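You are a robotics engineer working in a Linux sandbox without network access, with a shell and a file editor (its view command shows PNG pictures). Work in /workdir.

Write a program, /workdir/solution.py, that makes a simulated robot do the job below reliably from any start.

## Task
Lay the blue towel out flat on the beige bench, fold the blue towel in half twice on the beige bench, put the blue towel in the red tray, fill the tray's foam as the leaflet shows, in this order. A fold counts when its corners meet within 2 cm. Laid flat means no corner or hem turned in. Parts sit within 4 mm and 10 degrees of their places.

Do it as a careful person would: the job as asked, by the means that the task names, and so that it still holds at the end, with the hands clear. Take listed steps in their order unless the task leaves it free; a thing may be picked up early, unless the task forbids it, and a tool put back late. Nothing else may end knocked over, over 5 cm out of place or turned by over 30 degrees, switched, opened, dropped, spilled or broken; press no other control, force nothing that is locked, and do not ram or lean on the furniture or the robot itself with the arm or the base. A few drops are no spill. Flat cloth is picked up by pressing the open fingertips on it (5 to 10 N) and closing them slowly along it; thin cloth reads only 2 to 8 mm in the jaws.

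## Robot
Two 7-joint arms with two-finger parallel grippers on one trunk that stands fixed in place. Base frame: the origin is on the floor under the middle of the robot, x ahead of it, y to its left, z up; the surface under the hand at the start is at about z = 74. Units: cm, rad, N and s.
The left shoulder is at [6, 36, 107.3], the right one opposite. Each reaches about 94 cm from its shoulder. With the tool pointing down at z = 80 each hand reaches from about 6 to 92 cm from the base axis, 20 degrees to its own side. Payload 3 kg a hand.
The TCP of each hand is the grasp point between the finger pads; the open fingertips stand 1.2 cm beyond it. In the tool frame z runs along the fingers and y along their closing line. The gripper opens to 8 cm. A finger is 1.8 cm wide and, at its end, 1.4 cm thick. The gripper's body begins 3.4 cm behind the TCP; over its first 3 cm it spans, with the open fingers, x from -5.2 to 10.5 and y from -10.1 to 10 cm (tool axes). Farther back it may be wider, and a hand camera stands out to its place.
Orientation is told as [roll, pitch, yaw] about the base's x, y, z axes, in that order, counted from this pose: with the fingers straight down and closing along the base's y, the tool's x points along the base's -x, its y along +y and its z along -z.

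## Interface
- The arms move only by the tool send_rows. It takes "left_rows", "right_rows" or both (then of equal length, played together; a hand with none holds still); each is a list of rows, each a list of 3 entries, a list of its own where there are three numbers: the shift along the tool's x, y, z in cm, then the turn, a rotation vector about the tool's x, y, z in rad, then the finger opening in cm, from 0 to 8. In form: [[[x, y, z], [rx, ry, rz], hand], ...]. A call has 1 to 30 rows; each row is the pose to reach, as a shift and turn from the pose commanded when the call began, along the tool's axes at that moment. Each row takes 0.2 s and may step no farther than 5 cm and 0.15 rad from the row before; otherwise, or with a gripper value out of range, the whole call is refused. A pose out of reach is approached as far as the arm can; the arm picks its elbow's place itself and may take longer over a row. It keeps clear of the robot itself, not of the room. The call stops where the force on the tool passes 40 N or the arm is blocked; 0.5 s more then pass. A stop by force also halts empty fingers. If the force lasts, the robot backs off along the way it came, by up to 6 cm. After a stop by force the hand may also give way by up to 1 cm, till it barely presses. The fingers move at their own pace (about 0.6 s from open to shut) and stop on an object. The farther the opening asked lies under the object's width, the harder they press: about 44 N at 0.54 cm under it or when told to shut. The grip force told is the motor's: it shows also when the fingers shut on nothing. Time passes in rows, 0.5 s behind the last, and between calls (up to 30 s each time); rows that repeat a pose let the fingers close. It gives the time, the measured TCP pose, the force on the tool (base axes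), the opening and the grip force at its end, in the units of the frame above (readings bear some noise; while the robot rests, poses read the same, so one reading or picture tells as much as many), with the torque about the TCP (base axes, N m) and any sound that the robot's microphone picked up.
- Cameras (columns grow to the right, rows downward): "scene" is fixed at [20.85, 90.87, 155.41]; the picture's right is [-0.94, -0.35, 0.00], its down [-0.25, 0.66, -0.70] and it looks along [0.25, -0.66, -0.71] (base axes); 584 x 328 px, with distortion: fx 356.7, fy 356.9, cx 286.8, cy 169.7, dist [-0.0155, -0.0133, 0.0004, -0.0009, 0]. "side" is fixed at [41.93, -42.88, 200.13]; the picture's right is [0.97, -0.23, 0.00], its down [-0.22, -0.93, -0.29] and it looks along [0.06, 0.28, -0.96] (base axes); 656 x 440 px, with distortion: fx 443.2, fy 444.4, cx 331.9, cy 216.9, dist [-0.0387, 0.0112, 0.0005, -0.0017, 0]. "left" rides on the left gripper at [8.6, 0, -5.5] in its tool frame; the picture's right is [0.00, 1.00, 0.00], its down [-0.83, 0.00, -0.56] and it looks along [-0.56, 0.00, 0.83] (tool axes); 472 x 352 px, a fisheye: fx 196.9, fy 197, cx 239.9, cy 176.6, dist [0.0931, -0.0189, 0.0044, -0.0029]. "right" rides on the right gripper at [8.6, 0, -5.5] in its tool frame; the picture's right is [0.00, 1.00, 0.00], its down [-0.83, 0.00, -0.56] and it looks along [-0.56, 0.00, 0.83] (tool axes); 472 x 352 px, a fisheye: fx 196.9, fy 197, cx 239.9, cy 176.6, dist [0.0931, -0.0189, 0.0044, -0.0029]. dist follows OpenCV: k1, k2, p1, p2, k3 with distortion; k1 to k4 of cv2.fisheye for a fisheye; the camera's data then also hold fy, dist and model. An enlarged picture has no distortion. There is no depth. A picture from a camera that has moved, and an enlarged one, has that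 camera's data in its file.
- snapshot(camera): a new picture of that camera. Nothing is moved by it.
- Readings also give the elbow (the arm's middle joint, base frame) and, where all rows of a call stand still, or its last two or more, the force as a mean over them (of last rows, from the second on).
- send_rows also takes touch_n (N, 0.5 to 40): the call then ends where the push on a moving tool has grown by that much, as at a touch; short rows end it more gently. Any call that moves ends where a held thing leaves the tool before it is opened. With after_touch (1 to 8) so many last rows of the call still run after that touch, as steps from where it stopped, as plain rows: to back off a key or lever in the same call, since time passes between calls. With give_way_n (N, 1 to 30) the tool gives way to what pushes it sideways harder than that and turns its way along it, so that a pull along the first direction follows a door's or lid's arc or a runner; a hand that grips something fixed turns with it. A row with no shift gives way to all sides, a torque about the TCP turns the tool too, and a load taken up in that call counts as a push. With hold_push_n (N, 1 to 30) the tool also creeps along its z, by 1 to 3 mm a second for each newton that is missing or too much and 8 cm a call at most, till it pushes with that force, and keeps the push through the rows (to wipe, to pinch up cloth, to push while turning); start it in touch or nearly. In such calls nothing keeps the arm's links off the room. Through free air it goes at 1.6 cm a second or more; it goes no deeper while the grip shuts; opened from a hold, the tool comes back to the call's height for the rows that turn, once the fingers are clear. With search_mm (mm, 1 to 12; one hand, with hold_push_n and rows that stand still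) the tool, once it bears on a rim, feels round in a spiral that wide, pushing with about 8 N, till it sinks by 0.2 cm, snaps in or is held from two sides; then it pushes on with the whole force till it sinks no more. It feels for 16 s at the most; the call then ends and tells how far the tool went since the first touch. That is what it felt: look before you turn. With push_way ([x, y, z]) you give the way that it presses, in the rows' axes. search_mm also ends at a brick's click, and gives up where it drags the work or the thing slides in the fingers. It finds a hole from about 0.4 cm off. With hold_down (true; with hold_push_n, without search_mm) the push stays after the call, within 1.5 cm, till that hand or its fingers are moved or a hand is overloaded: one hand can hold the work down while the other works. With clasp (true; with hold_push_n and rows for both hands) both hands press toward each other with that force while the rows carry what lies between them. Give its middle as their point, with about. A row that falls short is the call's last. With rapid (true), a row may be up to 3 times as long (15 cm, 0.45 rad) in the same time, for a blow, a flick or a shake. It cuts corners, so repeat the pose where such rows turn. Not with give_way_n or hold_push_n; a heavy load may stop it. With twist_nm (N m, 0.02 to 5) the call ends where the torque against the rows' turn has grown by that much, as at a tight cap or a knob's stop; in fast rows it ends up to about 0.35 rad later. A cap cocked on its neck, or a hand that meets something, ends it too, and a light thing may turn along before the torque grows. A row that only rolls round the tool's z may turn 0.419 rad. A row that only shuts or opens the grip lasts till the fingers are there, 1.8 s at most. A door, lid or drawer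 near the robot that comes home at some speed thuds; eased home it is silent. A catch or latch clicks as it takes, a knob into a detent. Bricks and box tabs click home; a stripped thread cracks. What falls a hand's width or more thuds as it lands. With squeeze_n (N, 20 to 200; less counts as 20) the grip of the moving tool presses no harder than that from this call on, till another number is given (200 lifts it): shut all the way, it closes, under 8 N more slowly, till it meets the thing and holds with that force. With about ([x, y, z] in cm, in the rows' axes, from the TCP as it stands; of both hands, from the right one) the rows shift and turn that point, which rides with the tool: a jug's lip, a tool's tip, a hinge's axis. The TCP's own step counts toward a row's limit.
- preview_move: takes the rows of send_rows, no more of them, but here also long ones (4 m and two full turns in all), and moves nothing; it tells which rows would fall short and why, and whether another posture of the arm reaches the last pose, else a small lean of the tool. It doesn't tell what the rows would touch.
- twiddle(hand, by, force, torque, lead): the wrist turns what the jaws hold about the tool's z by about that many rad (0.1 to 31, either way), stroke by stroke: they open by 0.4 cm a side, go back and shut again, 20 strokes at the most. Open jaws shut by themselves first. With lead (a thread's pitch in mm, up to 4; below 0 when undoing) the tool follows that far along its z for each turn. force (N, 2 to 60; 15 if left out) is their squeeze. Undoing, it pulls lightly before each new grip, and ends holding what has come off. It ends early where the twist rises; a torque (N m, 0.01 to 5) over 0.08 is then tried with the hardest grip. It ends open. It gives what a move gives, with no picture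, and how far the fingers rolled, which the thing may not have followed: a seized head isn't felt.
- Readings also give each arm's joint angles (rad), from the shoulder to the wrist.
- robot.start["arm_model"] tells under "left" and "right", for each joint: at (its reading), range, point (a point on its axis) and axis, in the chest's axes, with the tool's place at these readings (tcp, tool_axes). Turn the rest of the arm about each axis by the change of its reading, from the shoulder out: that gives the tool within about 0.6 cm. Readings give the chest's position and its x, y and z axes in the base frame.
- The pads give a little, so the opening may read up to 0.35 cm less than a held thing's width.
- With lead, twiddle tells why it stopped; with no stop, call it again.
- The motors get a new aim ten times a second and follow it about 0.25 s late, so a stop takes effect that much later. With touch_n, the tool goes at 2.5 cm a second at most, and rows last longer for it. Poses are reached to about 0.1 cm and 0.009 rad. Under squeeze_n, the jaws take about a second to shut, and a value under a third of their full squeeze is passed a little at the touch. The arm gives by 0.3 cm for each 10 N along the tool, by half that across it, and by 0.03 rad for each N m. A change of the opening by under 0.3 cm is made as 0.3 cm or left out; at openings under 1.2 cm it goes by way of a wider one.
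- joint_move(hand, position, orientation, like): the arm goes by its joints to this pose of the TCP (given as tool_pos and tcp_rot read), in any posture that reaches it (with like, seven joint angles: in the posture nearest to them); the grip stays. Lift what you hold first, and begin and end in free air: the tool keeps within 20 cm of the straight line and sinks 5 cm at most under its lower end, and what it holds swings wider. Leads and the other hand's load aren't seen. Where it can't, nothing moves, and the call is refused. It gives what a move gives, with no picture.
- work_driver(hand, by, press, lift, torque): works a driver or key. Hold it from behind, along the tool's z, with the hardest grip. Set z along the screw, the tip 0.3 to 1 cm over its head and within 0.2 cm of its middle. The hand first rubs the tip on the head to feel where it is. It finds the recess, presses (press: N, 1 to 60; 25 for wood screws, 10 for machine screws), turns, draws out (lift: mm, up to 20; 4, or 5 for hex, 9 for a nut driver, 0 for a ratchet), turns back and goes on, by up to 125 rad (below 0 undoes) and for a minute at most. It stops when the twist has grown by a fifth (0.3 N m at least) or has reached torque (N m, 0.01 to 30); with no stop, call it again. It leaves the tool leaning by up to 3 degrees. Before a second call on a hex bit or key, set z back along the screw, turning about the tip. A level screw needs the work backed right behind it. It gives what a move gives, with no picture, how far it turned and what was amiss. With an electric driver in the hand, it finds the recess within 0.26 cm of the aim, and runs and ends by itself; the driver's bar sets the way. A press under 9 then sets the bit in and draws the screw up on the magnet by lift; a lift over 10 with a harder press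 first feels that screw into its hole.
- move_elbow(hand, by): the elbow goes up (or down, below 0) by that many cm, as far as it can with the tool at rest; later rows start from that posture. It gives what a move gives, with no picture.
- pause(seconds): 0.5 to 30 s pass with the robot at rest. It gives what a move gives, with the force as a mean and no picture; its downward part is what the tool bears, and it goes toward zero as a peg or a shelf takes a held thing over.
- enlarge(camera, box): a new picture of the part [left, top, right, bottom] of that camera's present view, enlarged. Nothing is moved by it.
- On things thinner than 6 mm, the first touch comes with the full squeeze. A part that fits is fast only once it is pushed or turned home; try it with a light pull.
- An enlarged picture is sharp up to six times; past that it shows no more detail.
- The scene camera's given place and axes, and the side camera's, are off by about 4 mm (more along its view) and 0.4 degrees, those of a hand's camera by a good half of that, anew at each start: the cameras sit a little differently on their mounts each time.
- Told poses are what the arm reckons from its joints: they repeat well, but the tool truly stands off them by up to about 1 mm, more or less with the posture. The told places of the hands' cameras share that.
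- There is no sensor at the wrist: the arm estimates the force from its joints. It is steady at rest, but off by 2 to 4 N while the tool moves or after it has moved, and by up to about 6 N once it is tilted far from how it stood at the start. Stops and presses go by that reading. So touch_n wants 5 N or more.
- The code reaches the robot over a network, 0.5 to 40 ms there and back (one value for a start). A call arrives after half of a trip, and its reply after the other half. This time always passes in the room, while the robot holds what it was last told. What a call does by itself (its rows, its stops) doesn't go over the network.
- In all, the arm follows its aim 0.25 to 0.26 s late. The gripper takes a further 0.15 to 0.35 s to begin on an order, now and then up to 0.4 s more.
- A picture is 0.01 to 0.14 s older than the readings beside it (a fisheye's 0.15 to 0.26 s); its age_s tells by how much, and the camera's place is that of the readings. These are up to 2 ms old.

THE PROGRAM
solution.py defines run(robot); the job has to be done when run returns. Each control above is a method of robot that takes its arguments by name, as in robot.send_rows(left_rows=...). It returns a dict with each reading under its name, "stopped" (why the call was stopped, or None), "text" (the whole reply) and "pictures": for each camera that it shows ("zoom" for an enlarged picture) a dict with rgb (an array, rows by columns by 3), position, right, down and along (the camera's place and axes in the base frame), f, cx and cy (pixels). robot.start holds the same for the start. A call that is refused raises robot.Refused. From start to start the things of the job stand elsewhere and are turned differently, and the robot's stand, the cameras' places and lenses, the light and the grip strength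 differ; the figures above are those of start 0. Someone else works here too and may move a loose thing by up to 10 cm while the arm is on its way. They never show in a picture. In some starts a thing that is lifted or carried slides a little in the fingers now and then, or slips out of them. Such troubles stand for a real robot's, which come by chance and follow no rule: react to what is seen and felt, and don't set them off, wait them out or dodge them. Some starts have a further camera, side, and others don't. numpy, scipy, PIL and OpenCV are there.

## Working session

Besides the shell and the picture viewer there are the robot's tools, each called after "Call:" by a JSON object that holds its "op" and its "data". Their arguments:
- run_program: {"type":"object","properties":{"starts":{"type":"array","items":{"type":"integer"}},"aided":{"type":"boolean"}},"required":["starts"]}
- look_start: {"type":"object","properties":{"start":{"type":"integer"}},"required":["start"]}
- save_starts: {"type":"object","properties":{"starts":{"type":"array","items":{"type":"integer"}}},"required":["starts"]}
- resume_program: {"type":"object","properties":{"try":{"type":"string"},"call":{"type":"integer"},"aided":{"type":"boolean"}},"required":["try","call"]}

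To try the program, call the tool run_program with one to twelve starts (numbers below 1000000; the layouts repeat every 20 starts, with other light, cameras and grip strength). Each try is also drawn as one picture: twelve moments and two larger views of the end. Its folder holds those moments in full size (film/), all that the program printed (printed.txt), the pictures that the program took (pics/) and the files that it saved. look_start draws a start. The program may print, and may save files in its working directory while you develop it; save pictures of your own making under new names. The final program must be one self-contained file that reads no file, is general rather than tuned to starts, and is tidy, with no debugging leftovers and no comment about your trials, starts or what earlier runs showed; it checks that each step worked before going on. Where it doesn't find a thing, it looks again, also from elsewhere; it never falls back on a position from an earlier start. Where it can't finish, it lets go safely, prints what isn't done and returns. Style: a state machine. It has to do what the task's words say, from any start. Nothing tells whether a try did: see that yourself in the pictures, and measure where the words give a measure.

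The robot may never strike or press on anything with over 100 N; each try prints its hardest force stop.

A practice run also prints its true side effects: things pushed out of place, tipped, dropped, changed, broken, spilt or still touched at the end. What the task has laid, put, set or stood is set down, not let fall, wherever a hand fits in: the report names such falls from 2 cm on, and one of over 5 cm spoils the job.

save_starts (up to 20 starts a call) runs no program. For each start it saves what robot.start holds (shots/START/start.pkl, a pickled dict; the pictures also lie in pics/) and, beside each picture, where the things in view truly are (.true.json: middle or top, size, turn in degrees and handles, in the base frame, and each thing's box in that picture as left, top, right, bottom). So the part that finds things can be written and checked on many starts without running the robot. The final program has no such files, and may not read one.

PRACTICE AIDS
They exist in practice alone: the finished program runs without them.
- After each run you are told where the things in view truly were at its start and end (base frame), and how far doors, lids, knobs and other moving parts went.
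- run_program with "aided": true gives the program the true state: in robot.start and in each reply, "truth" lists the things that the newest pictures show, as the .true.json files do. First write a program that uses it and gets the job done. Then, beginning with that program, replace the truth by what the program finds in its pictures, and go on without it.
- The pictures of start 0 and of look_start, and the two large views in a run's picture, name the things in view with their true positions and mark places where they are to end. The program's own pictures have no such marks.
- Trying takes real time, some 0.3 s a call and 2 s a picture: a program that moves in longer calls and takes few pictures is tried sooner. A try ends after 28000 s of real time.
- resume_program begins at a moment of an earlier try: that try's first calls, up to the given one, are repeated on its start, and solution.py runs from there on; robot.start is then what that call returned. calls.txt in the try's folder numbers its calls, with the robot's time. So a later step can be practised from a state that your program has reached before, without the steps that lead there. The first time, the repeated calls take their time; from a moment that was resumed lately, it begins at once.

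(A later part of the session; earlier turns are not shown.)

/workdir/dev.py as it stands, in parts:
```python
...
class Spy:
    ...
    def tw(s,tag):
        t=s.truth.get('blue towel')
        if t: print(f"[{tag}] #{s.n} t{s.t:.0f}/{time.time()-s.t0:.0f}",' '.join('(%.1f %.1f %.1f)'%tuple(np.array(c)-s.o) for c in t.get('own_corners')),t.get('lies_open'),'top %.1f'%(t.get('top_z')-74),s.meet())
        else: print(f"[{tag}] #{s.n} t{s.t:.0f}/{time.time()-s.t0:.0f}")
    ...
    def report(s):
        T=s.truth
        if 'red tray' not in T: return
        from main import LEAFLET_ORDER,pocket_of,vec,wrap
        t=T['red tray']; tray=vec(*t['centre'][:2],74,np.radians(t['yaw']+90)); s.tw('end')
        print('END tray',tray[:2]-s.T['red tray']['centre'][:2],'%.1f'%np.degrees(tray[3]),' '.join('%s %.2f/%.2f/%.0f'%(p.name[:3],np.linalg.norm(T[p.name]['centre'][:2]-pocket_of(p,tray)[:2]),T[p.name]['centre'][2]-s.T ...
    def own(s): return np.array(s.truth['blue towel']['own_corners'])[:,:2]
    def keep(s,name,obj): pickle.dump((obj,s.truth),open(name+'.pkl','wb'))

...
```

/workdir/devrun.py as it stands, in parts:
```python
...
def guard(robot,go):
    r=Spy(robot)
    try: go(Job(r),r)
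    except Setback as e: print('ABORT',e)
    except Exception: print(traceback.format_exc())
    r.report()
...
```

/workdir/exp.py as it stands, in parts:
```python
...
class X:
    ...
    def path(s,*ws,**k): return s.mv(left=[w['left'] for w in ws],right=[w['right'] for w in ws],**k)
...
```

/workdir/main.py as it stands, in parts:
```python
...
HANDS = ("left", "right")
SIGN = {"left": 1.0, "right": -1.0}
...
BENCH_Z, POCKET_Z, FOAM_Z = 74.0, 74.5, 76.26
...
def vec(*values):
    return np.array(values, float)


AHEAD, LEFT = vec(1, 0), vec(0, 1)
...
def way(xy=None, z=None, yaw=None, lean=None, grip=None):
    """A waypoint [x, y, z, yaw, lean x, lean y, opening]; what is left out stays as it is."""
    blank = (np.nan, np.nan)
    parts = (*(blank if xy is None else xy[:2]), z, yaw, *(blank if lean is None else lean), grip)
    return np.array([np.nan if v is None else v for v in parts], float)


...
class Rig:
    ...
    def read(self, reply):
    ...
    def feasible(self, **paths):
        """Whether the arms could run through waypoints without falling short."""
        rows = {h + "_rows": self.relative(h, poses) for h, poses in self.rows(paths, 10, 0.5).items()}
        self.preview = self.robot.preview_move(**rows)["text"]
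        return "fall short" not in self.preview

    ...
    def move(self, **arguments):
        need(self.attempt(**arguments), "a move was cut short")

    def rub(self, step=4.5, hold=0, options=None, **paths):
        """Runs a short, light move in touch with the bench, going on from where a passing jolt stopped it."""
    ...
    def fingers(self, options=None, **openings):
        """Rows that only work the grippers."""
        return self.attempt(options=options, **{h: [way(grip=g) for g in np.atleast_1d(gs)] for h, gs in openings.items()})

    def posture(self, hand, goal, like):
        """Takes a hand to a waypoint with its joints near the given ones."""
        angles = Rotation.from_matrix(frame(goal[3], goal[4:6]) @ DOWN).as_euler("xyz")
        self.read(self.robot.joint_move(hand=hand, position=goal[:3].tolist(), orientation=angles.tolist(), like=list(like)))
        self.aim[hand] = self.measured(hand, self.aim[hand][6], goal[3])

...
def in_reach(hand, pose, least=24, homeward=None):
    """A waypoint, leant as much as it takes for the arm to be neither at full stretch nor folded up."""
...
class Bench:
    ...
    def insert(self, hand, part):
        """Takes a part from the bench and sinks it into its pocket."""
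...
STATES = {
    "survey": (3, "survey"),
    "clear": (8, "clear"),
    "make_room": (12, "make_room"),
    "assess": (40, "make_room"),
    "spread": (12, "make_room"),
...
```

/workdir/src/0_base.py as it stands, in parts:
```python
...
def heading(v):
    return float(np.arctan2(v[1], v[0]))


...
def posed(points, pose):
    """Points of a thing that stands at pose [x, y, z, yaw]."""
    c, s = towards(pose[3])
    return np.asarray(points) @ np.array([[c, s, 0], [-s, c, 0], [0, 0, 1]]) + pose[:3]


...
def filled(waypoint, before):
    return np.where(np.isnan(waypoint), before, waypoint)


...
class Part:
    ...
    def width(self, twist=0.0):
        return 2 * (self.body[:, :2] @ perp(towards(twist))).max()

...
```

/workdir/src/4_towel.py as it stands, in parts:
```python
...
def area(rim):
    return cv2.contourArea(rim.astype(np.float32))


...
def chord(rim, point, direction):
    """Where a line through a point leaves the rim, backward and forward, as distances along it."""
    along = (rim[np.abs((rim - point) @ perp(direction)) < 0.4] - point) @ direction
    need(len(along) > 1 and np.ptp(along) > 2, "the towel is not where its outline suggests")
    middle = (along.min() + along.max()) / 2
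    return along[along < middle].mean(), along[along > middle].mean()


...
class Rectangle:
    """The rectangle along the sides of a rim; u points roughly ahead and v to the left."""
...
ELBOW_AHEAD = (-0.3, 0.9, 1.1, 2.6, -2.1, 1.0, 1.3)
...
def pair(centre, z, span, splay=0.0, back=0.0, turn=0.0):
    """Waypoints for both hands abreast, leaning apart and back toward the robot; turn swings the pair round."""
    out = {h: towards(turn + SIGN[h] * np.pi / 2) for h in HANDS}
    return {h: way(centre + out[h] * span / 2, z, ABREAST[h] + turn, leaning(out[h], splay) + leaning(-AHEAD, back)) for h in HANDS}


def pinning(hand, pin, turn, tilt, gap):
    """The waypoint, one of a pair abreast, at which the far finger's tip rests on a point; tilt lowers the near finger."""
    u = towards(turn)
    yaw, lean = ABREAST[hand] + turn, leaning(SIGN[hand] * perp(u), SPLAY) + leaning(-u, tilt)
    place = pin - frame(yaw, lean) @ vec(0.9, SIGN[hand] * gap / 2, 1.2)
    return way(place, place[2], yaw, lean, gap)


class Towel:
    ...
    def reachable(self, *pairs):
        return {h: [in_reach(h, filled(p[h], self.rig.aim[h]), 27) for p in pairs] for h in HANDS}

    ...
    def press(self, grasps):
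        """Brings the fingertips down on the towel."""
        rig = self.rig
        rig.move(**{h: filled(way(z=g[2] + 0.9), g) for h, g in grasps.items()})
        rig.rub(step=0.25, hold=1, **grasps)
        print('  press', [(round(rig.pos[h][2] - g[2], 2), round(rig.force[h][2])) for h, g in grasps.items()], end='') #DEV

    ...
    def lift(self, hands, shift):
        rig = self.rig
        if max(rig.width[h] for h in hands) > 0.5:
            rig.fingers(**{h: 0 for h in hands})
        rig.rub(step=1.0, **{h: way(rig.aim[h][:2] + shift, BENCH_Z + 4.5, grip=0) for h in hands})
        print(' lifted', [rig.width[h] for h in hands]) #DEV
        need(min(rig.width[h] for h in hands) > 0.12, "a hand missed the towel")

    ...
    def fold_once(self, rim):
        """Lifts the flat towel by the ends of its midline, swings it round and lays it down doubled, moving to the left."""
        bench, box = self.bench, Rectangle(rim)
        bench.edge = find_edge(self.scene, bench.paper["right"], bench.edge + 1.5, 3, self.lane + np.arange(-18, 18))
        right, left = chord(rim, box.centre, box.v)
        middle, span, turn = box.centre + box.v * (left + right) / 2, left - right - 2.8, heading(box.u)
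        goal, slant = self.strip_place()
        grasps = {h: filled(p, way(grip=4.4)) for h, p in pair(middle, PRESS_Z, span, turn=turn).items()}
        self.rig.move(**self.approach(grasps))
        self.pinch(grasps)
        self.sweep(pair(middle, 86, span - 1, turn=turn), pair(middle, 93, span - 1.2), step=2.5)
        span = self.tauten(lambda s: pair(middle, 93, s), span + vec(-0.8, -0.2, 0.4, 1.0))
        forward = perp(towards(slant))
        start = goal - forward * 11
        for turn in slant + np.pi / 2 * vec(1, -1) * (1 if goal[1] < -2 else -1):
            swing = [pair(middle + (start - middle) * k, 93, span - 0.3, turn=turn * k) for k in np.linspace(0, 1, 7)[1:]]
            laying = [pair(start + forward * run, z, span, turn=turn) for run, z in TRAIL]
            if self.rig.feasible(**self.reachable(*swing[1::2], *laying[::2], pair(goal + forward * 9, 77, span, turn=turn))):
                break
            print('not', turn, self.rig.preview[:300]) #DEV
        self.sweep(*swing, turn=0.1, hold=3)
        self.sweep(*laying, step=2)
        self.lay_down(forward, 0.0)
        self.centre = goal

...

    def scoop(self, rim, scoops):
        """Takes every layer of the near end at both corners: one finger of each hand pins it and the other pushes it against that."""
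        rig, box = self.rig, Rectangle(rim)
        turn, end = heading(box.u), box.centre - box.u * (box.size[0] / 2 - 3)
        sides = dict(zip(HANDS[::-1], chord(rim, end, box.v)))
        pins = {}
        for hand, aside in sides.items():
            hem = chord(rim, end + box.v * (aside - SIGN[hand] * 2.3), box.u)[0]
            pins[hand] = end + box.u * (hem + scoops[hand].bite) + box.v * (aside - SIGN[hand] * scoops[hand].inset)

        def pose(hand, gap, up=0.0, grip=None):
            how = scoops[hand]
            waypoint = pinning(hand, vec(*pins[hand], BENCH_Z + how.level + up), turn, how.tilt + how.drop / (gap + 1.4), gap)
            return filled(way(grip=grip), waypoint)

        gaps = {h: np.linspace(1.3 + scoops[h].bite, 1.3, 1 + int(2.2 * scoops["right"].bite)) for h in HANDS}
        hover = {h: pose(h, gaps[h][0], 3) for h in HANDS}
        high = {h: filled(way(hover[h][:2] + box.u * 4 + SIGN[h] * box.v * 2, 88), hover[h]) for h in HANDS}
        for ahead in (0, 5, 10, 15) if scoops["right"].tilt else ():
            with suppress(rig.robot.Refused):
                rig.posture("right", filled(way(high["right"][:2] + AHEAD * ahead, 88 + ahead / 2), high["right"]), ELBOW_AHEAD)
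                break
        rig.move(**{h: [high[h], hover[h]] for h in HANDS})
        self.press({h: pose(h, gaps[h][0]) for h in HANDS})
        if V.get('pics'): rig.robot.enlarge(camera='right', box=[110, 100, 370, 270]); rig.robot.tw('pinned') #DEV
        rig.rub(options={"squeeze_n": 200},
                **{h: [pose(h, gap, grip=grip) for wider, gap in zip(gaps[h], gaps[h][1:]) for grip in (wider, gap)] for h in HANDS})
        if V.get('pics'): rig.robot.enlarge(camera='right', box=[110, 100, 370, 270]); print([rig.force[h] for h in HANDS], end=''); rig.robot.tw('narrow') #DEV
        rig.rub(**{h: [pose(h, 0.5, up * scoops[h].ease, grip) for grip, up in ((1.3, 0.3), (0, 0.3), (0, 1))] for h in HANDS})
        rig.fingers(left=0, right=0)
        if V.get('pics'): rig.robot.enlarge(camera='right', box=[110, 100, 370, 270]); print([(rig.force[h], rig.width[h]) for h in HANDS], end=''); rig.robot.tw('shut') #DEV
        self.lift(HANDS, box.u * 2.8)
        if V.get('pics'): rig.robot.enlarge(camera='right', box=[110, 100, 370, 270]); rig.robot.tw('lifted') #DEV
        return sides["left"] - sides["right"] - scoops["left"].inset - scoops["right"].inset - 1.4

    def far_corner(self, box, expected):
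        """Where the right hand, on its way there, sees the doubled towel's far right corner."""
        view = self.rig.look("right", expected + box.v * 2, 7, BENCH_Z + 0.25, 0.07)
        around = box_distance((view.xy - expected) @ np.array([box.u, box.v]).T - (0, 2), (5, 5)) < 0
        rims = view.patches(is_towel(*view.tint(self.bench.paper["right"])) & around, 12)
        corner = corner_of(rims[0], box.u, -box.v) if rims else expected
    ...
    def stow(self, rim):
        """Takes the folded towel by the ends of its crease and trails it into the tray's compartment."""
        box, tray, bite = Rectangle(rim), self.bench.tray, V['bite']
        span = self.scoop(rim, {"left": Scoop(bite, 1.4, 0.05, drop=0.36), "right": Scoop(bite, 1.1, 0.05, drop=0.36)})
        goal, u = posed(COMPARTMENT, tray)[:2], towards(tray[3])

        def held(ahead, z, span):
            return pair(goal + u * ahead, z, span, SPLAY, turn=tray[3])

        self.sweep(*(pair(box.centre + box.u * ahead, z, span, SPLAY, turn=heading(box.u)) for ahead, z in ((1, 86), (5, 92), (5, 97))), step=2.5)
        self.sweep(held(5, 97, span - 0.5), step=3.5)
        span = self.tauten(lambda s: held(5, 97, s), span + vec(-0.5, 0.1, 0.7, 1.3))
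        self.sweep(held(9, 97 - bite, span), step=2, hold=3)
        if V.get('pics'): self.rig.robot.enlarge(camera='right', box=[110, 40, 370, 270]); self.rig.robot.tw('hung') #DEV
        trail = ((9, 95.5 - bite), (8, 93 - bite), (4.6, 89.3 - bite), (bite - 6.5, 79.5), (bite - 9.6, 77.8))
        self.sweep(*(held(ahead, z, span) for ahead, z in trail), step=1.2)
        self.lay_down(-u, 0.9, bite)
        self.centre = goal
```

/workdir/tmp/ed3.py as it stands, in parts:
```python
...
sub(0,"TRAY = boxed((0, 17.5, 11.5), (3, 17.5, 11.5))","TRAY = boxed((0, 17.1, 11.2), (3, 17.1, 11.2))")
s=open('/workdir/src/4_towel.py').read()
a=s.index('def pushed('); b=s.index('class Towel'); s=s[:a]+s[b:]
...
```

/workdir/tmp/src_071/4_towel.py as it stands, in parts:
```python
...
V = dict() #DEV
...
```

```bash
cd /workdir && sed -n '/def scoop/,/def far_corner/p' tmp/src_069/4_towel.py; grep -n "JUT\|TILT =" tmp/src_069/4_towel.py tmp/src_071/4_towel.py tmp/src_073/4_towel.py; sed -n '/def fold_twice/,$p' tmp/src_069/4_towel.py; ./lg.sh 069 'look1|look2|jut|narrow|shut' 150 | sed 's/\[array.*\]\[narrow/[narrow/; s/\[(array.*\]\[shut/[shut/' | cut -c1-130
```

```text
    def scoop(self, rim, bites, tilts, thickness):
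        """Takes every layer of the near end at both corners: one finger of each hand pins it and the other pushes it against that."""
        rig, box = self.rig, Rectangle(rim)
        turn, end = heading(box.u), box.centre - box.u * (box.size[0] / 2 - 3)
        sides = dict(zip(HANDS[::-1], chord(rim, end, box.v)))
        pins = {}
        for hand, aside in sides.items():
            hem = chord(rim, end + box.v * (aside - SIGN[hand] * 2.3), box.u)[0]
            pins[hand] = vec(*(end + box.u * (hem + bites[hand]) + box.v * (aside - SIGN[hand] * INSET[hand])), BENCH_Z + thickness)

        def pose(hand, gap, up=-0.25):
            return pinning(hand, pins[hand] + vec(0, 0, up), turn, tilts[hand] or 1.05 * thickness / (gap + 1.4), gap)

        gaps = {h: np.linspace(1.3 + bites[h], 1.3, 7) for h in HANDS}
        hover = {h: pose(h, gaps[h][0], 3) for h in HANDS}
        high = {h: filled(way(hover[h][:2] + box.u * 4 + SIGN[h] * box.v * 2, 88), hover[h]) for h in HANDS}
        for ahead in (0, 5, 10, 15) if tilts["right"] else ():
            with suppress(rig.robot.Refused):
                rig.posture("right", filled(way(high["right"][:2] + AHEAD * ahead, 88 + ahead / 2), high["right"]), ELBOW_AHEAD)
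                break
        rig.move(**{h: [high[h], hover[h]] for h in HANDS})
        self.press({h: pose(h, gaps[h][0]) for h in HANDS})
        if V.get('pics'): rig.robot.enlarge(camera='right', box=[110, 100, 370, 270]); rig.robot.tw('pinned') #DEV
        rig.rub(options={"squeeze_n": 200}, **{h: [filled(way(grip=grip), pose(h, gap)) for wider, gap in zip(gaps[h], gaps[h][1:])
                                                   for grip in (wider, gap)] for h in HANDS})
        if V.get('pics'): rig.robot.enlarge(camera='right', box=[110, 100, 370, 270]); rig.robot.tw('narrow') #DEV
        rig.rub(**{h: [filled(way(grip=grip), pose(h, 0.4, up)) for grip, up in ((1.3, -0.1), (0, -0.1), (0, 0.1), (0, 0.2))] for h in HANDS})
        rig.fingers(left=0, right=0)
        if V.get('pics'): rig.robot.enlarge(camera='right', box=[110, 100, 370, 270]); rig.robot.tw('shut') #DEV
        self.lift(HANDS, box.u * 2.8)
        if V.get('pics'): rig.robot.enlarge(camera='right', box=[110, 100, 370, 270]); rig.robot.tw('lifted') #DEV
        return sides["left"] - sides["right"] - sum(INSET.values()) - 1.4

    def far_corner(self, box, expected):
tmp/src_069/4_towel.py:110:TILT = 0.33
tmp/src_071/4_towel.py:110:TILT = 0.33
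tmp/src_071/4_towel.py:113:OVER, JUT = -3, 1.5
tmp/src_071/4_towel.py:348:            end = vec(bench.edge - JUT + turn, y) + v * TOWEL_SIDE / 4
tmp/src_071/4_towel.py:464:        corner = vec(edge - JUT, y - aside)
tmp/src_073/4_towel.py:109:TILT = 0.33
tmp/src_073/4_towel.py:112:OVER, JUT = -3, 1.5
tmp/src_073/4_towel.py:364:            end = vec(bench.edge - JUT + turn, y) + v * TOWEL_SIDE / 4
tmp/src_073/4_towel.py:488:        path = pushed(vec(*box.centre, turn), vec(min(self.bench.edge + depth / 2 - JUT, box.centre[0] - 0.8), y, -np.pi / 2))
    def fold_twice(self, rim):
        """Carries the jutting end of the doubled towel over onto its far end."""
        box, bites = Rectangle(rim), {"left": 2.3, "right": 3.0}
        turn, corner = heading(box.u), right_corner(rim, box.u)
        print('  jut %.2f' % (self.bench.edge - rim[:, 0].min()), 'edge %.2f' % (self.bench.edge - self.rig.robot.edge)) #DEV
        span = self.scoop(rim, bites, TILTS, 0.26)

        def arc(*points):
            end = corner + box.v * (span / 2 + INSET["right"] + 0.7) - box.u * 0.5
            return ({h: pair(end - box.u * (short + bites[h]), z, span, SPLAY, turn=turn)[h] for h in HANDS} for short, z in points)

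        self.sweep(*arc((20, 84.2), (14.2, 88.2), (10, 87.1), (6, 84)), step=1.5, hold=2)
        corner = self.far_corner(box, corner)
        if V.get('pics'): self.rig.robot.tw('arc'); print('   seen', corner - self.rig.robot.o[:2]) #DEV
        self.sweep(*arc((1.5, 79.2), (0, 77.4)), step=1.5)
        self.lay_down(box.u, 0.45)
        self.centre = box.centre + box.u * 8.3

    # ----- stowing

    def stow(self, rim):
        """Takes the folded towel by the ends of its crease and trails it into the tray's compartment."""
        box, tray = Rectangle(rim), self.bench.tray
        span = self.scoop(rim, dict.fromkeys(HANDS, 3.0), dict.fromkeys(HANDS, 0), 0.5)
        goal, u = posed(COMPARTMENT, tray)[:2], towards(tray[3])

        def held(ahead, z, span):
            return pair(goal + u * ahead, z, span, SPLAY, turn=tray[3])

        self.sweep(*(pair(box.centre + box.u * ahead, z, span, SPLAY, turn=heading(box.u)) for ahead, z in ((1, 86), (5, 92), (5, 97))), step=2.5)
        self.sweep(held(5, 97, span - 0.5), step=3.5)
        span = self.tauten(lambda s: held(5, 97, s), span + vec(-0.5, 0.1, 0.7, 1.3))
        self.sweep(held(8.5, 93, span), step=2, hold=3)
        if V.get('pics'): self.rig.robot.enlarge(camera='right', box=[110, 40, 370, 270]); self.rig.robot.tw('hung') #DEV
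        self.sweep(*(held(ahead, z, span) for ahead, z in ((8.5, 91), (7.8, 88.8), (4.6, 85.2), (-3.2, 79.2), (-6.3, 77.8))), step=1.2)
        self.lay_down(-u, 0.9, 3.0)
        self.centre = goal
== 069_start200
[look1] #143 t262/1043 (-3.2 13.3 0.2) (28.2 2.0 1.3) (28.3 1.9 0.1) (-3.1 14.1 -0.3) 0.52 top 1.3 meet 0.8
  jut 2.45 edge -0.75
[narrow] #152 t279/1136 (-2.2 13.0 1.6) (27.9 2.0 1.2) (28.2 1.9 0.1) (-0.9 14.3 0.5) 0.5 top 1.8 meet 1.9
[shut] #155 t286/1183 (-1.0 12.6 2.0) (28.0 2.0 1.3) (28.2 1.9 0.1) (-0.1 14.3 0.5) 0.5 top 2.4 meet 1.9
[look2] #167 t319/1403 (28.0 2.4 0.9) (27.9 1.9 0.9) (28.2 1.9 0.1) (15.8 20.0 1.3) 0.27 top 2.8 meet 0.5
[look1] #390 t764/3375 (-3.0 13.6 1.6) (28.2 3.4 2.1) (28.6 2.2 0.1) (-2.5 14.0 0.8) 0.51 top 2.1 meet 1.3
  jut 2.59 edge -0.75
[narrow] #399 t780/3449 (-1.8 12.8 1.5) (28.1 3.5 2.1) (28.6 2.2 0.1) (-1.7 13.4 1.4) 0.5 top 2.1 meet 1.4
[shut] #402 t787/3496 (-1.1 12.6 2.1) (28.2 3.5 2.1) (28.6 2.2 0.1) (-1.1 13.1 2.2) 0.49 top 2.7 meet 1.4
  jut 1.72 edge -0.75
[narrow] #425 t823/3643 (-1.7 12.4 1.8) (28.1 3.5 2.1) (28.6 2.2 0.1) (-1.8 12.6 1.7) 0.5 top 2.1 meet 1.4
[shut] #428 t825/3661 (-1.2 12.4 3.0) (27.5 3.3 2.1) (28.1 2.1 0.1) (-0.9 12.7 2.3) 0.48 top 3.2 meet 1.3
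[look2] #440 t858/3853 (29.5 2.2 0.2) (27.8 2.1 1.1) (28.2 2.1 0.1) (28.2 3.6 1.0) 0.26 top 2.2 MEET 1.8
[look2] #454 t880/3894 (29.5 2.2 0.2) (27.8 2.1 1.1) (28.2 2.1 0.1) (28.2 3.6 1.0) 0.26 top 2.2 MEET 1.8
[narrow] #462 t892/3969 (29.1 2.1 0.2) (27.8 2.0 0.9) (28.1 2.1 0.1) (27.5 3.1 0.9) 0.24 top 2.1 MEET 1.9
[shut] #465 t899/4021 (29.5 2.0 0.3) (27.9 2.0 1.1) (28.5 1.9 0.1) (27.8 3.1 1.0) 0.23 top 2.4 MEET 1.9
[look2] #483 t933/4248 (27.1 -21.0 1.1) (26.9 -21.2 1.0) (26.9 -20.9 0.5) (26.4 -20.7 1.3) 0.25 top 2.3 MEET 0.8
== 069_start201
[look1] #112 t204/624 (-2.8 9.1 -0.3) (28.2 -2.7 0.1) (28.7 -3.1 0.1) (-2.3 8.4 -0.2) 0.51 top 1.8 meet 0.8
  jut 1.71 edge -0.78
[narrow] #121 t220/704 (-1.8 8.7 1.4) (28.5 -2.8 0.1) (28.8 -3.0 0.2) (-1.8 8.4 1.7) 0.51 top 1.8 meet 0.4
[shut] #124 t226/753 (-0.9 8.4 2.0) (28.5 -2.8 0.1) (28.5 -3.1 0.2) (-0.8 8.3 2.4) 0.5 top 2.4 meet 0.3
[look2] #137 t247/898 (28.0 -2.0 1.2) (28.5 -2.8 0.1) (28.7 -3.1 0.2) (28.0 -2.5 1.0) 0.27 top 1.9 MEET 1.3
[look2] #151 t267/932 (28.0 -2.0 1.2) (28.5 -2.8 0.1) (28.7 -3.1 0.2) (28.0 -2.5 1.0) 0.27 top 1.9 MEET 1.3
[narrow] #159 t279/1009 (27.9 -2.5 1.0) (28.9 -3.0 0.1) (29.0 -3.3 0.2) (27.9 -2.9 0.9) 0.25 top 2.2 MEET 1.4
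[shut] #162 t282/1031 (28.2 -2.7 1.0) (29.4 -3.1 0.1) (29.5 -3.4 0.2) (28.2 -3.1 0.9) 0.25 top 2.5 MEET 1.5
[look2] #180 t315/1272 (26.2 -24.8 2.6) (27.6 -25.1 0.5) (28.2 -25.3 0.7) (26.2 -25.6 2.2) 0.26 top 2.9 MEET 2.1
== 069_start202
[look1] #117 t215/695 (28.5 -3.1 0.9) (-2.9 8.4 0.1) (-2.8 9.4 0.0) (28.2 -2.6 0.6) 0.51 top 1.7 meet 1.0
  jut 2.20 edge -1.06
[narrow] #125 t228/748 (28.4 -3.2 0.7) (-1.8 8.0 1.7) (-1.8 9.1 1.6) (28.2 -2.6 0.3) 0.5 top 1.8 meet 1.1
[shut] #128 t236/789 (28.5 -3.2 0.6) (-1.5 8.0 2.1) (-1.2 8.9 2.0) (28.2 -2.6 0.3) 0.49 top 2.1 meet 0.9
[look2] #140 t256/932 (28.5 -3.2 0.4) (28.8 -2.7 0.5) (28.5 -1.7 0.7) (28.2 -2.6 0.2) 0.27 top 2.2 MEET 1.5
[look2] #154 t278/970 (28.5 -3.2 0.4) (28.8 -2.7 0.5) (28.5 -1.7 0.7) (28.2 -2.6 0.2) 0.27 top 2.2 MEET 1.5
[narrow] #163 t292/1061 (28.5 -3.2 0.3) (28.5 -2.8 0.5) (27.2 -2.3 0.6) (28.2 -2.6 0.1) 0.25 top 1.9 MEET 1.6
[shut] #166 t294/1083 (28.5 -3.3 0.4) (28.5 -2.9 0.5) (26.9 -2.6 0.6) (28.2 -2.7 0.2) 0.24 top 2.5 MEET 1.8
[look2] #185 t325/1359 (21.7 -13.6 0.5) (27.5 -13.2 0.5) (25.5 -25.1 2.5) (25.4 -23.5 0.5) 0.23 top 6.1 meet 5.9
== 069_start203
[look1] #288 t525/2160 (-2.8 14.5 0.4) (29.4 3.9 0.4) (29.0 3.3 0.6) (-2.0 14.0 1.1) 0.52 top 1.1 meet 0.9
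  jut 1.93 edge -1.04
[narrow] #296 t538/2194 (-1.9 14.2 1.5) (29.2 3.9 0.5) (29.0 3.4 0.7) (-1.8 14.0 1.5) 0.51 top 1.6 meet 0.6
[shut] #299 t545/2229 (-0.9 13.9 1.9) (29.2 4.0 0.7) (28.5 3.2 0.7) (-0.9 13.7 2.0) 0.5 top 2.1 meet 1.0
[look2] #311 t566/2356 (27.8 3.5 1.2) (29.2 3.9 0.6) (28.7 3.2 0.7) (28.2 3.1 0.6) 0.27 top 1.6 MEET 1.5
[look2] #325 t588/2394 (27.8 3.5 1.2) (29.2 3.9 0.6) (28.7 3.2 0.7) (28.2 3.1 0.6) 0.27 top 1.6 MEET 1.5
[narrow] #333 t600/2454 (27.8 3.4 1.1) (29.5 3.8 0.6) (29.0 3.1 0.7) (28.8 3.1 0.7) 0.25 top 1.9 MEET 1.8
[shut] #336 t607/2496 (27.5 3.1 0.9) (30.4 3.8 0.7) (29.9 3.1 0.7) (29.5 3.1 0.7) 0.25 top 2.3 MEET 2.9
[look2] #353 t640/2696 (25.5 -18.7 1.0) (26.0 -18.0 1.1) (25.5 -12.6 0.5) (29.4 -11.5 2.4) 0.26 top 3.7 meet 4.0
== 069_start204
[look1] #108 t202/673 (-2.9 25.4 -0.2) (26.1 8.0 0.1) (26.6 7.9 0.2) (-2.6 24.5 0.0) 0.52 top 1.0 meet 0.9
  jut 1.80 edge -0.57
[narrow] #116 t216/743 (-2.2 25.0 0.8) (26.0 8.0 0.1) (25.6 7.8 0.2) (-2.7 24.9 1.4) 0.51 top 1.6 meet 0.4
[shut] #119 t224/791 (-0.8 24.3 2.1) (26.0 8.0 0.1) (25.1 7.6 0.3) (-0.6 24.9 3.1) 0.49 top 3.1 meet 1.0
[look2] #131 t243/911 (25.0 8.6 1.1) (26.1 8.0 0.1) (25.2 7.6 0.3) (25.6 7.9 1.2) 0.27 top 2.3 MEET 1.3
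[look2] #145 t266/950 (25.0 8.6 1.1) (26.1 8.0 0.1) (25.2 7.6 0.3) (25.6 7.9 1.2) 0.27 top 2.3 MEET 1.3
[narrow] #153 t278/1024 (24.8 8.3 1.1) (26.5 7.9 0.1) (25.8 7.5 0.3) (26.2 7.8 1.1) 0.25 top 1.9 MEET 1.7
[shut] #156 t281/1044 (24.8 8.1 1.0) (27.0 7.7 0.1) (26.3 7.2 0.3) (26.6 7.6 1.3) 0.25 top 2.3 MEET 2.1
[look2] #175 t311/1249 (27.0 -12.6 1.0) (27.6 -12.7 0.5) (27.5 -7.6 0.5) (30.3 -5.5 2.5) 0.26 top 4.4 MEET 7.9
== 069_start205
[look1] #117 t211/676 (-3.0 16.5 -0.2) (28.8 4.8 0.1) (28.9 4.4 0.2) (-2.5 16.0 0.1) 0.52 top 1.2 meet 0.7
  jut 2.05 edge -1.02
[narrow] #126 t228/753 (-2.0 16.2 1.5) (28.8 4.8 0.1) (28.8 4.5 0.2) (-2.0 15.9 1.3) 0.51 top 1.6 meet 0.3
[shut] #129 t235/801 (-1.4 15.9 2.0) (28.8 4.8 0.1) (28.8 4.5 0.2) (-1.3 15.6 2.0) 0.5 top 2.1 meet 0.3
[look2] #142 t261/967 (27.8 5.0 1.1) (28.8 4.8 0.1) (28.8 4.5 0.2) (27.8 4.7 0.9) 0.27 top 1.7 MEET 1.1
[look2] #156 t282/1001 (27.8 5.0 1.1) (28.8 4.8 0.1) (28.8 4.5 0.2) (27.8 4.7 0.9) 0.27 top 1.7 MEET 1.1
[narrow] #164 t294/1069 (27.3 4.9 1.1) (28.9 4.8 0.1) (29.0 4.5 0.2) (27.3 4.7 0.9) 0.26 top 2.1 MEET 1.7
[shut] #167 t301/1120 (27.8 4.9 1.1) (29.2 4.7 0.1) (29.3 4.4 0.2) (27.6 4.7 1.0) 0.25 top 2.3 MEET 1.7
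[look2] #186 t333/1457 (24.5 -25.1 3.6) (24.9 -24.0 0.5) (25.9 -24.8 0.6) (24.5 -24.9 3.3) 0.25 top 3.8 MEET 1.4
== 069_start206
[look1] #114 t208/687 (-3.0 8.4 -0.3) (28.9 -2.1 0.1) (31.2 -1.2 0.1) (-1.1 7.3 0.2) 0.52 top 2.4 meet 2.5
[look1] #437 t796/3297 (-2.5 7.8 2.3) (28.6 -4.1 0.3) (28.8 -3.9 0.2) (-0.5 9.5 0.1) 0.51 top 2.3 meet 2.6
  jut 2.59 edge -0.81
[narrow] #444 t807/3340 (-1.8 7.9 -0.1) (28.3 -4.1 0.3) (28.5 -3.9 0.3) (0.0 9.6 0.1) 0.5 top 1.4 meet 2.5
[shut] #447 t810/3355 (-0.8 7.3 0.6) (28.3 -4.1 0.3) (28.6 -3.9 0.3) (-1.0 9.7 0.4) 0.49 top 2.0 meet 2.4
[look2] #459 t828/3483 (27.3 -2.6 2.5) (28.3 -4.0 0.3) (28.6 -3.9 0.3) (25.5 -0.6 2.4) 0.27 top 2.5 MEET 4.5
== 069_start207
[look1] #125 t240/747 (-2.9 14.4 -0.3) (28.5 1.9 0.1) (28.6 1.7 0.2) (-2.5 14.0 -0.2) 0.52 top 1.2 meet 0.6
  jut 1.85 edge -0.61
[narrow] #133 t256/819 (-1.7 13.9 1.7) (28.2 1.9 0.1) (28.2 1.6 0.2) (-1.7 13.5 1.9) 0.51 top 1.9 meet 0.4
[shut] #136 t263/870 (-0.7 13.5 2.5) (28.2 1.9 0.1) (27.6 1.5 0.1) (-0.7 13.8 3.2) 0.49 top 3.2 meet 0.7
[look2] #148 t283/1000 (28.1 3.0 0.8) (28.2 1.9 0.1) (27.8 1.6 0.2) (28.3 2.0 1.4) 0.27 top 2.0 MEET 1.4
[look2] #162 t304/1041 (28.1 3.0 0.8) (28.2 1.9 0.1) (27.8 1.6 0.2) (28.3 2.0 1.4) 0.27 top 2.0 MEET 1.4
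[narrow] #171 t318/1119 (28.0 2.8 0.9) (28.6 1.9 0.1) (28.3 1.6 0.2) (29.0 2.3 1.3) 0.25 top 2.1 MEET 1.2
[shut] #174 t325/1175 (28.3 2.9 0.9) (29.0 1.9 0.1) (28.8 1.6 0.2) (29.5 2.4 1.3) 0.24 top 3.0 MEET 1.4
[look2] #191 t353/1386 (26.8 -19.9 1.2) (27.2 -20.6 0.5) (26.3 -21.9 0.5) (27.9 -19.1 1.4) 0.26 top 3.1 MEET 3.2
== 069_start208
[look1] #327 t562/2203 (-3.0 9.0 0.4) (-2.4 8.4 1.3) (28.4 -3.8 1.9) (26.4 -0.9 0.1) 0.51 top 1.9 meet 3.5
  jut 2.30 edge -0.80
[narrow] #337 t580/2282 (-1.7 8.4 1.7) (-1.6 8.1 1.8) (28.2 -3.7 2.1) (26.4 -0.8 0.1) 0.5 top 2.1 meet 3.4
[shut] #340 t588/2322 (-1.0 8.2 2.3) (-1.0 8.0 2.4) (28.2 -3.7 2.2) (26.4 -0.8 0.1) 0.49 top 2.4 meet 3.4
[look2] #366 t625/2457 (28.5 -2.8 1.4) (28.2 -3.3 1.0) (28.2 -4.3 1.0) (26.8 -1.0 0.1) 0.27 top 1.8 MEET 3.6
[narrow] #374 t638/2525 (27.2 -3.9 1.8) (28.7 -3.6 0.9) (28.6 -4.5 0.9) (27.0 -1.0 0.1) 0.25 top 1.9 MEET 3.8
[shut] #377 t645/2571 (27.0 -4.1 1.8) (28.8 -3.7 1.0) (28.7 -4.6 1.0) (27.2 -1.1 0.1) 0.24 top 2.2 MEET 3.8
[look2] #395 t675/2756 (33.5 -26.7 3.0) (35.2 -24.8 2.2) (34.4 -27.0 3.4) (32.2 -24.6 0.5) 0.24 top 4.2 MEET 3.2
== 069_start209
[look1] #90 t160/561 (-3.4 14.3 -0.3) (27.8 2.5 0.1) (28.8 2.2 0.1) (-2.7 13.3 0.1) 0.51 top 1.5 meet 1.2
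  jut 2.44 edge -0.90
[narrow] #98 t174/622 (-2.2 13.9 0.9) (27.6 2.5 0.1) (27.8 2.1 0.2) (-2.2 13.3 1.1) 0.51 top 1.4 meet 0.6
[shut] #101 t181/683 (-1.5 13.4 1.9) (27.6 2.5 0.1) (27.8 2.1 0.2) (-1.5 13.1 1.9) 0.49 top 2.1 meet 0.4
[look2] #113 t205/829 (26.9 3.0 1.2) (27.6 2.5 0.1) (27.8 2.1 0.2) (27.2 2.3 1.1) 0.27 top 1.7 MEET 1.2
[look2] #127 t227/869 (26.9 3.0 1.2) (27.6 2.5 0.1) (27.8 2.1 0.2) (27.2 2.3 1.1) 0.27 top 1.7 MEET 1.2
[narrow] #136 t240/956 (26.5 2.5 1.3) (27.8 2.4 0.1) (27.9 2.1 0.2) (27.4 2.2 1.0) 0.25 top 2.0 MEET 1.5
[shut] #139 t243/979 (26.5 2.4 1.2) (28.8 2.4 0.1) (29.0 2.1 0.2) (28.5 2.3 1.2) 0.25 top 2.5 MEET 2.4
[look2] #157 t278/1224 (25.8 -20.0 0.8) (26.5 -18.7 0.5) (24.9 -13.8 0.5) (29.2 -12.8 2.8) 0.25 top 4.2 meet 4.4
== 069_start210
[look1] #101 t187/626 (-3.2 13.6 -0.4) (28.8 2.4 0.1) (29.1 2.2 0.2) (-2.6 13.1 -0.1) 0.52 top 2.0 meet 0.8
  jut 2.22 edge -1.25
[narrow] #109 t202/702 (-2.2 13.1 0.9) (28.5 2.4 0.1) (28.8 2.2 0.2) (-2.4 13.0 1.1) 0.51 top 2.0 meet 0.3
[shut] #112 t205/721 (-1.6 12.9 1.7) (28.5 2.4 0.1) (28.8 2.2 0.2) (-1.7 12.7 1.8) 0.5 top 2.1 meet 0.3
[look2] #124 t225/856 (27.8 3.0 1.2) (28.5 2.4 0.1) (28.8 2.2 0.2) (27.4 2.4 1.2) 0.27 top 1.6 MEET 1.3
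[look2] #138 t249/895 (27.8 3.0 1.2) (28.5 2.4 0.1) (28.8 2.2 0.2) (27.4 2.4 1.2) 0.27 top 1.6 MEET 1.3
[narrow] #146 t262/978 (27.4 2.9 1.2) (28.6 2.4 0.1) (29.0 2.2 0.2) (27.9 2.7 1.2) 0.25 top 1.8 MEET 1.7
[shut] #149 t265/1004 (27.0 2.6 0.8) (29.1 2.4 0.1) (29.5 2.2 0.2) (28.3 2.8 1.5) 0.25 top 2.1 MEET 2.5
[look2] #166 t294/1204 (25.8 -20.4 2.3) (26.0 -18.6 0.5) (25.4 -14.0 0.5) (29.0 -13.7 3.3) 0.26 top 4.9 MEET 7.4
== 069_start211
[look1] #95 t158/541 (-2.6 21.6 -0.2) (28.9 9.5 0.1) (29.1 8.8 0.1) (-2.4 20.4 0.1) 0.51 top 1.6 meet 1.2
  jut 1.65 edge -0.55
[narrow] #103 t174/603 (-1.3 21.1 1.7) (28.9 9.5 0.1) (26.8 7.2 0.1) (-1.5 20.9 2.4) 0.51 top 2.4 meet 3.1
[shut] #106 t181/653 (-0.6 20.9 2.0) (28.9 9.5 0.1) (26.8 7.2 0.1) (-0.5 20.8 2.8) 0.5 top 2.8 meet 3.1
[look2] #119 t202/791 (26.1 8.7 0.9) (28.9 9.5 0.1) (26.8 7.1 0.1) (27.8 7.8 0.8) 0.28 top 2.9 MEET 3.2
[look2] #133 t224/833 (26.1 8.7 0.9) (28.9 9.5 0.1) (26.8 7.1 0.1) (27.8 7.8 0.8) 0.28 top 2.9 MEET 3.2
[narrow] #141 t235/899 (24.8 8.3 0.9) (29.0 9.4 0.1) (27.0 7.0 0.1) (27.8 7.7 0.8) 0.26 top 2.4 MEET 4.4
[shut] #144 t239/929 (24.5 8.3 0.7) (29.4 9.3 0.1) (27.4 6.9 0.1) (28.2 7.6 0.8) 0.26 top 2.6 MEET 5.0
[look2] #162 t274/1205 (23.6 -18.6 1.2) (26.8 -15.8 0.5) (27.1 -19.1 0.9) (27.0 -17.0 2.3) 0.28 top 2.7 MEET 4.2
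```

```bash
cd /workdir; awk '$1>=96 && $1<=99' runs/074_start244/calls.log | cut -c1-900; grep -h "place\|^not" runs/069_start204/log.txt; awk '$1>=98 && $1<=104' runs/069_start204/calls.log | cut -c1-400; grep -l "meet the other" runs/0[67]*/calls.log | xargs grep -c "send_rows.*meet the other"
```

```text
96 send_rows  t172.3 |l2 [63.71,9.98,93.02] [0.0,-0.0,-1.57] w0.26 F[1.2,-2.2,-1.9] q[-0.7,1.2,1.4,1.8,-1.2,1.3,-0.5] |r2 [63.71,-21.17,93.02] [0.0,0.0,1.57] w0.26 F[-0.6,2.5,-0.2] q[-0.9,1.0,1.4,2.0,-1.0,1.2,-0.7]
97 preview_move  !! every row is in reach
98 send_rows  t178.0 |l27 [69.83,-10.45,93.03] [0.0,0.0,2.7] w0.25 F[1.3,1.3,-3.5] q[0.2,1.4,1.3,0.8,-1.3,1.5,-2.6] |r27 [42.79,2.83,93.03] [-0.01,0.0,-0.46] w0.26 F[-0.9,0.2,0.4] q[-0.4,0.5,1.2,2.2,-0.6,0.9,1.7] !! left hand out of reach,approached as far as the arm can: row 24 (row 24: the arm would meet the other arm; short by 0.9 cm and 0.052 rad) / right hand out of reach,approached as far as the arm can: row 24 (row 24: the arm would meet the other arm; short by 0.7 cm and 0.035 rad)
99 send_rows  t178.7 |l9 [71.68,-10.95,92.98] [0.02,0.07,2.7] w0.25 F[-6.7,5.3,-1.9] q[0.2,1.4,1.3,0.8,-1.3,1.5,-2.7] |r9 [43.21,2.58,93.02] [-0.01,-0.0,-0.46] w0.26 F[5.4,-5.0,1.2] q[-0.4,0.5,1.2,2.2,-0.6,0.9,1.7] !! right hand out of reach,approached as far as the arm can: row 1 (row 1: the arm would meet the other arm; short by 1.9 cm and 0.0 rad)
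  place [ 9.6 11.6  1.6  1.7]
not -2.1207963267948964 left hand would fall short: row 6 (row 6: the arm would meet the other arm; short by 1.0 cm and 0.07 rad; another posture of the arm reaches the last pose)
98 send_rows  t181.2 |l2 [64.13,9.72,92.99] [0.0,-0.0,-1.57] w0.24 F[-0.1,-1.0,-0.1] q[-0.6,1.2,1.4,1.8,-1.2,1.4,-0.5] |r2 [64.11,-20.5,93.06] [0.0,-0.0,1.57] w0.3 F[-0.2,1.1,0.0] q[-0.9,1.0,1.4,1.9,-1.1,1.2,-0.7]
99 send_rows  t182.1 |l2 [64.07,9.84,92.99] [0.0,-0.0,-1.58] w0.24 F[0.1,-3.5,0.5] q[-0.6,1.2,1.4,1.8,-1.2,1.4,-0.5] |r2 [64.12,-20.73,93.03] [0.0,-0.0,1.57] w0.3 F[-0.3,3.2,0.0] q[-0.9,1.0,1.4,1.9,-1.1,1.2,-0.7]
100 preview_move  !! left hand would fall short: row 6 (row 6: the arm would meet the other arm; short by 1.0 cm and 0.07 rad; another posture of the arm reaches the last pose) / right hand would fall short: row 6 (row 6: the arm would meet the other arm; short by 1.0 cm and 0.07 rad; another posture of the arm reaches the last pose)
101 preview_move  !! every row is in reach
102 send_rows  t185.7 |l15 [43.35,4.58,93.12] [-0.01,0.0,-0.55] w0.24 F[0.7,1.6,-0.1] q[-0.8,0.9,1.6,2.3,-1.1,1.2,0.9] |r15 [68.98,-11.06,93.04] [-0.0,-0.0,2.59] w0.3 F[-0.3,0.8,-0.9] q[-0.6,1.1,1.3,1.6,-1.1,1.4,-1.6]
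103 send_rows  t189.2 |l14 [52.19,19.22,76.63] [-0.01,0.0,-0.55] w0.26 F[0.4,-1.2,0.9] q[-0.9,1.1,1.1,2.3,-1.4,0.9,0.7] |r14 [78.12,3.59,76.64] [-0.14,0.08,2.58] w0.3 F[-2.1,0.5,-1.0] q[0.1,1.6,1.1,0.7,-1.3,1.1,-1.8]
104 send_rows  t190.5 |l4 [52.17,19.24,75.71] [-0.01,0.0,-0.55] w0.24 F[2.9,-1.0,2.3] q[-0.9,1.1,1.1,2.3,-1.4,0.9,0.7] |r4 [78.14,3.55,75.95] [-0.14,0.08,2.58] w0.28 F[-1.9,0.8,1.3] q[0.1,1.6,1.1,0.7,-1.3,1.1,-1.8]
runs/061_start164/calls.log:0
runs/061_start178/calls.log:13
runs/061_start179/calls.log:0
runs/066_start183/calls.log:0
runs/069_start200/calls.log:0
runs/069_start203/calls.log:0
runs/069_start204/calls.log:0
runs/069_start208/calls.log:0
runs/071_start202/calls.log:0
runs/071_start204/calls.log:0
runs/071_start207/calls.log:0
runs/071_start217/calls.log:0
runs/071_start219/calls.log:0
runs/073_start224/calls.log:0
runs/074_start244/calls.log:2
```

```bash
cd /workdir && cp -r src tmp/src_074 && cat sub.py && python - <<'E'
import re
p='src/4_towel.py'; s=open(p).read()
a=s.index('    def scoop(self, rim, scoops):'); b=s.index('    def far_corner')
s=s[:a]+'''    def scoop(self, rim, scoops):
        """Takes every layer of the near end at both corners: one finger of each hand pins it and the other pushes it against that.

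        The right hand goes first, while the left one keeps the top layer from creeping toward it."""
        rig, box = self.rig, Rectangle(rim)
        turn, end = heading(box.u), box.centre - box.u * (box.size[0] / 2 - 3)
        sides = dict(zip(HANDS[::-1], chord(rim, end, box.v)))
        pins = {}
        for hand, aside in sides.items():
            hem = chord(rim, end + box.v * (aside - SIGN[hand] * 2.3), box.u)[0]
            pins[hand] = end + box.u * (hem + scoops[hand].bite) + box.v * (aside - SIGN[hand] * scoops[hand].inset)

        def pose(hand, gap, up=0.0, grip=None):
            how = scoops[hand]
            waypoint = pinning(hand, vec(*pins[hand], BENCH_Z + how.level + up), turn, how.tilt + how.drop / (gap + 1.4), gap)
            return filled(way(grip=grip), waypoint)

        def above(hand, waypoint):
            return [filled(way(waypoint[:2] + box.u * 4 + SIGN[hand] * box.v * 2, 88), waypoint), filled(way(z=waypoint[2] + 3), waypoint)]

        def close(hand, **other):
            steps = [pose(hand, gap, grip=grip) for wider, gap in zip(gaps[hand], gaps[hand][1:]) for grip in (wider, gap)]
            rig.rub(options={"squeeze_n": 200}, **{hand: steps}, **other)
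            if V.get('pics'): rig.robot.enlarge(camera='right', box=[110, 100, 370, 270]); print(np.round([rig.force[h][2] for h in HANDS]), end=''); rig.robot.tw('narrow') #DEV
            rig.rub(**{hand: [pose(hand, 0.5, up * scoops[hand].ease, grip) for grip, up in ((1.3, 0.3), (0, 0.3), (0, 1))]}, **other)
            rig.fingers(**{hand: 0})
            if V.get('pics'): rig.robot.enlarge(camera='right', box=[110, 100, 370, 270]); print(np.round([rig.force[h][2] for h in HANDS]), rig.width[hand], end=''); rig.robot.tw('shut') #DEV

        gaps = {h: np.linspace(1.3 + scoops[h].bite, 1.3, 1 + int(2.2 * scoops[h].bite)) for h in HANDS}
        starts = {h: pose(h, gaps[h][0]) for h in HANDS}
        for ahead in (0, 5, 10, 15) if scoops["right"].tilt else ():
            with suppress(rig.robot.Refused):
                high = above("right", starts["right"])[0]
                rig.posture("right", filled(way(high[:2] + AHEAD * ahead, 88 + ahead / 2), high), ELBOW_AHEAD)
                break
        for aside in np.arange(7, 14, 1.5):
            point = end + box.u * (box.size[0] - 6) + box.v * (sides["right"] + aside)
            weight = in_reach("left", pinning("left", vec(*point, BENCH_Z + scoops["left"].level - 0.08), turn, 0, 2))
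            if rig.feasible(left=[*above("left", weight), weight + vec(0, -0.7, 0, 0, 0, 0, 0)], right=[*above("right", starts["right"]), pose("right", 0.5)]):
                break
        print('  aside', aside, weight[4:6], end='') #DEV
        rig.move(left=above("left", weight), right=above("right", starts["right"]))
        self.press({"left": weight, "right": starts["right"]})
        if V.get('pics'): rig.robot.enlarge(camera='right', box=[110, 100, 370, 270]); rig.robot.tw('pinned') #DEV
        close("right", left=weight)
        rig.rub(left=[way(z=weight[2] + 4), filled(way(z=weight[2] + 4), starts["left"])])
        self.press({"left": starts["left"]})
        if V.get('pics'): rig.robot.enlarge(camera='left', box=[110, 100, 370, 270]); rig.robot.tw('pinned') #DEV
        close("left", right=pose("right", 0.5, scoops["right"].ease, 0))
        self.lift(HANDS, box.u * 2.8)
        if V.get('pics'): rig.robot.enlarge(camera='right', box=[110, 100, 370, 270]); rig.robot.tw('lifted') #DEV
        return sides["left"] - sides["right"] - scoops["left"].inset - scoops["right"].inset - 1.4

'''+s[b:]
s=s.replace("box, tray, bite = Rectangle(rim), self.bench.tray, V['bite']","box, tray, bite = Rectangle(rim), self.bench.tray, 3.8")
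s=s.replace("if self.rig.feasible(**self.reachable(*swing[1::2], *laying[::2], pair(goal + forward * 9, 77, span, turn=turn))):",
 "overswing = pair(start, 93, span, turn=1.1 * turn)\n            if self.rig.feasible(**self.reachable(*swing[1::2], overswing, *laying[::2], pair(goal + forward * 9, 77, span, turn=turn))):")
open(p,'w').write(s)
p='dev.py'; s=open(p).read()
s=s.replace("s.tw('end')\n","s.tw('end')\n        from main import posed\n        print('   in tray',posed(np.array(T['blue towel']['own_corners'])-tray[:3],vec(0,0,0,-tray[3])).round(1).tolist())\n")
open(p,'w').write(s)
E
python build.py && cat > solution.py <<'E'
import sys; sys.path.insert(0,'/workdir')
from devrun import *
def go(j,r):
    main.V.update(pics=1)
    main.STATES.update(fold_twice=(1,'tidy'),stow=(1,'tidy'),spread=(3,'make_room'),fold_once=(1,'tidy'),tidy=(0,'tidy'),dock=(2,'dock'))
    main.is_neat0=main.is_neat; main.is_neat=lambda v,rim,folds: folds==2 and area(rim)<330 and j.visits['fold_twice'] or main.is_neat0(v,rim,folds)
    j.dock=lambda: None
    j.run()
def run(robot): guard(robot,go)
E
python -c "import main"
```

```text
def sub(f,a,b):
    f='/workdir/src/'+{0:'0_base',1:'1_see',2:'2_rig',3:'3_parts',4:'4_towel',5:'5_job'}[f]+'.py'
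    s=open(f).read(); assert s.count(a)==1,(f,a,s.count(a)); open(f,'w').write(s.replace(a,b))
```

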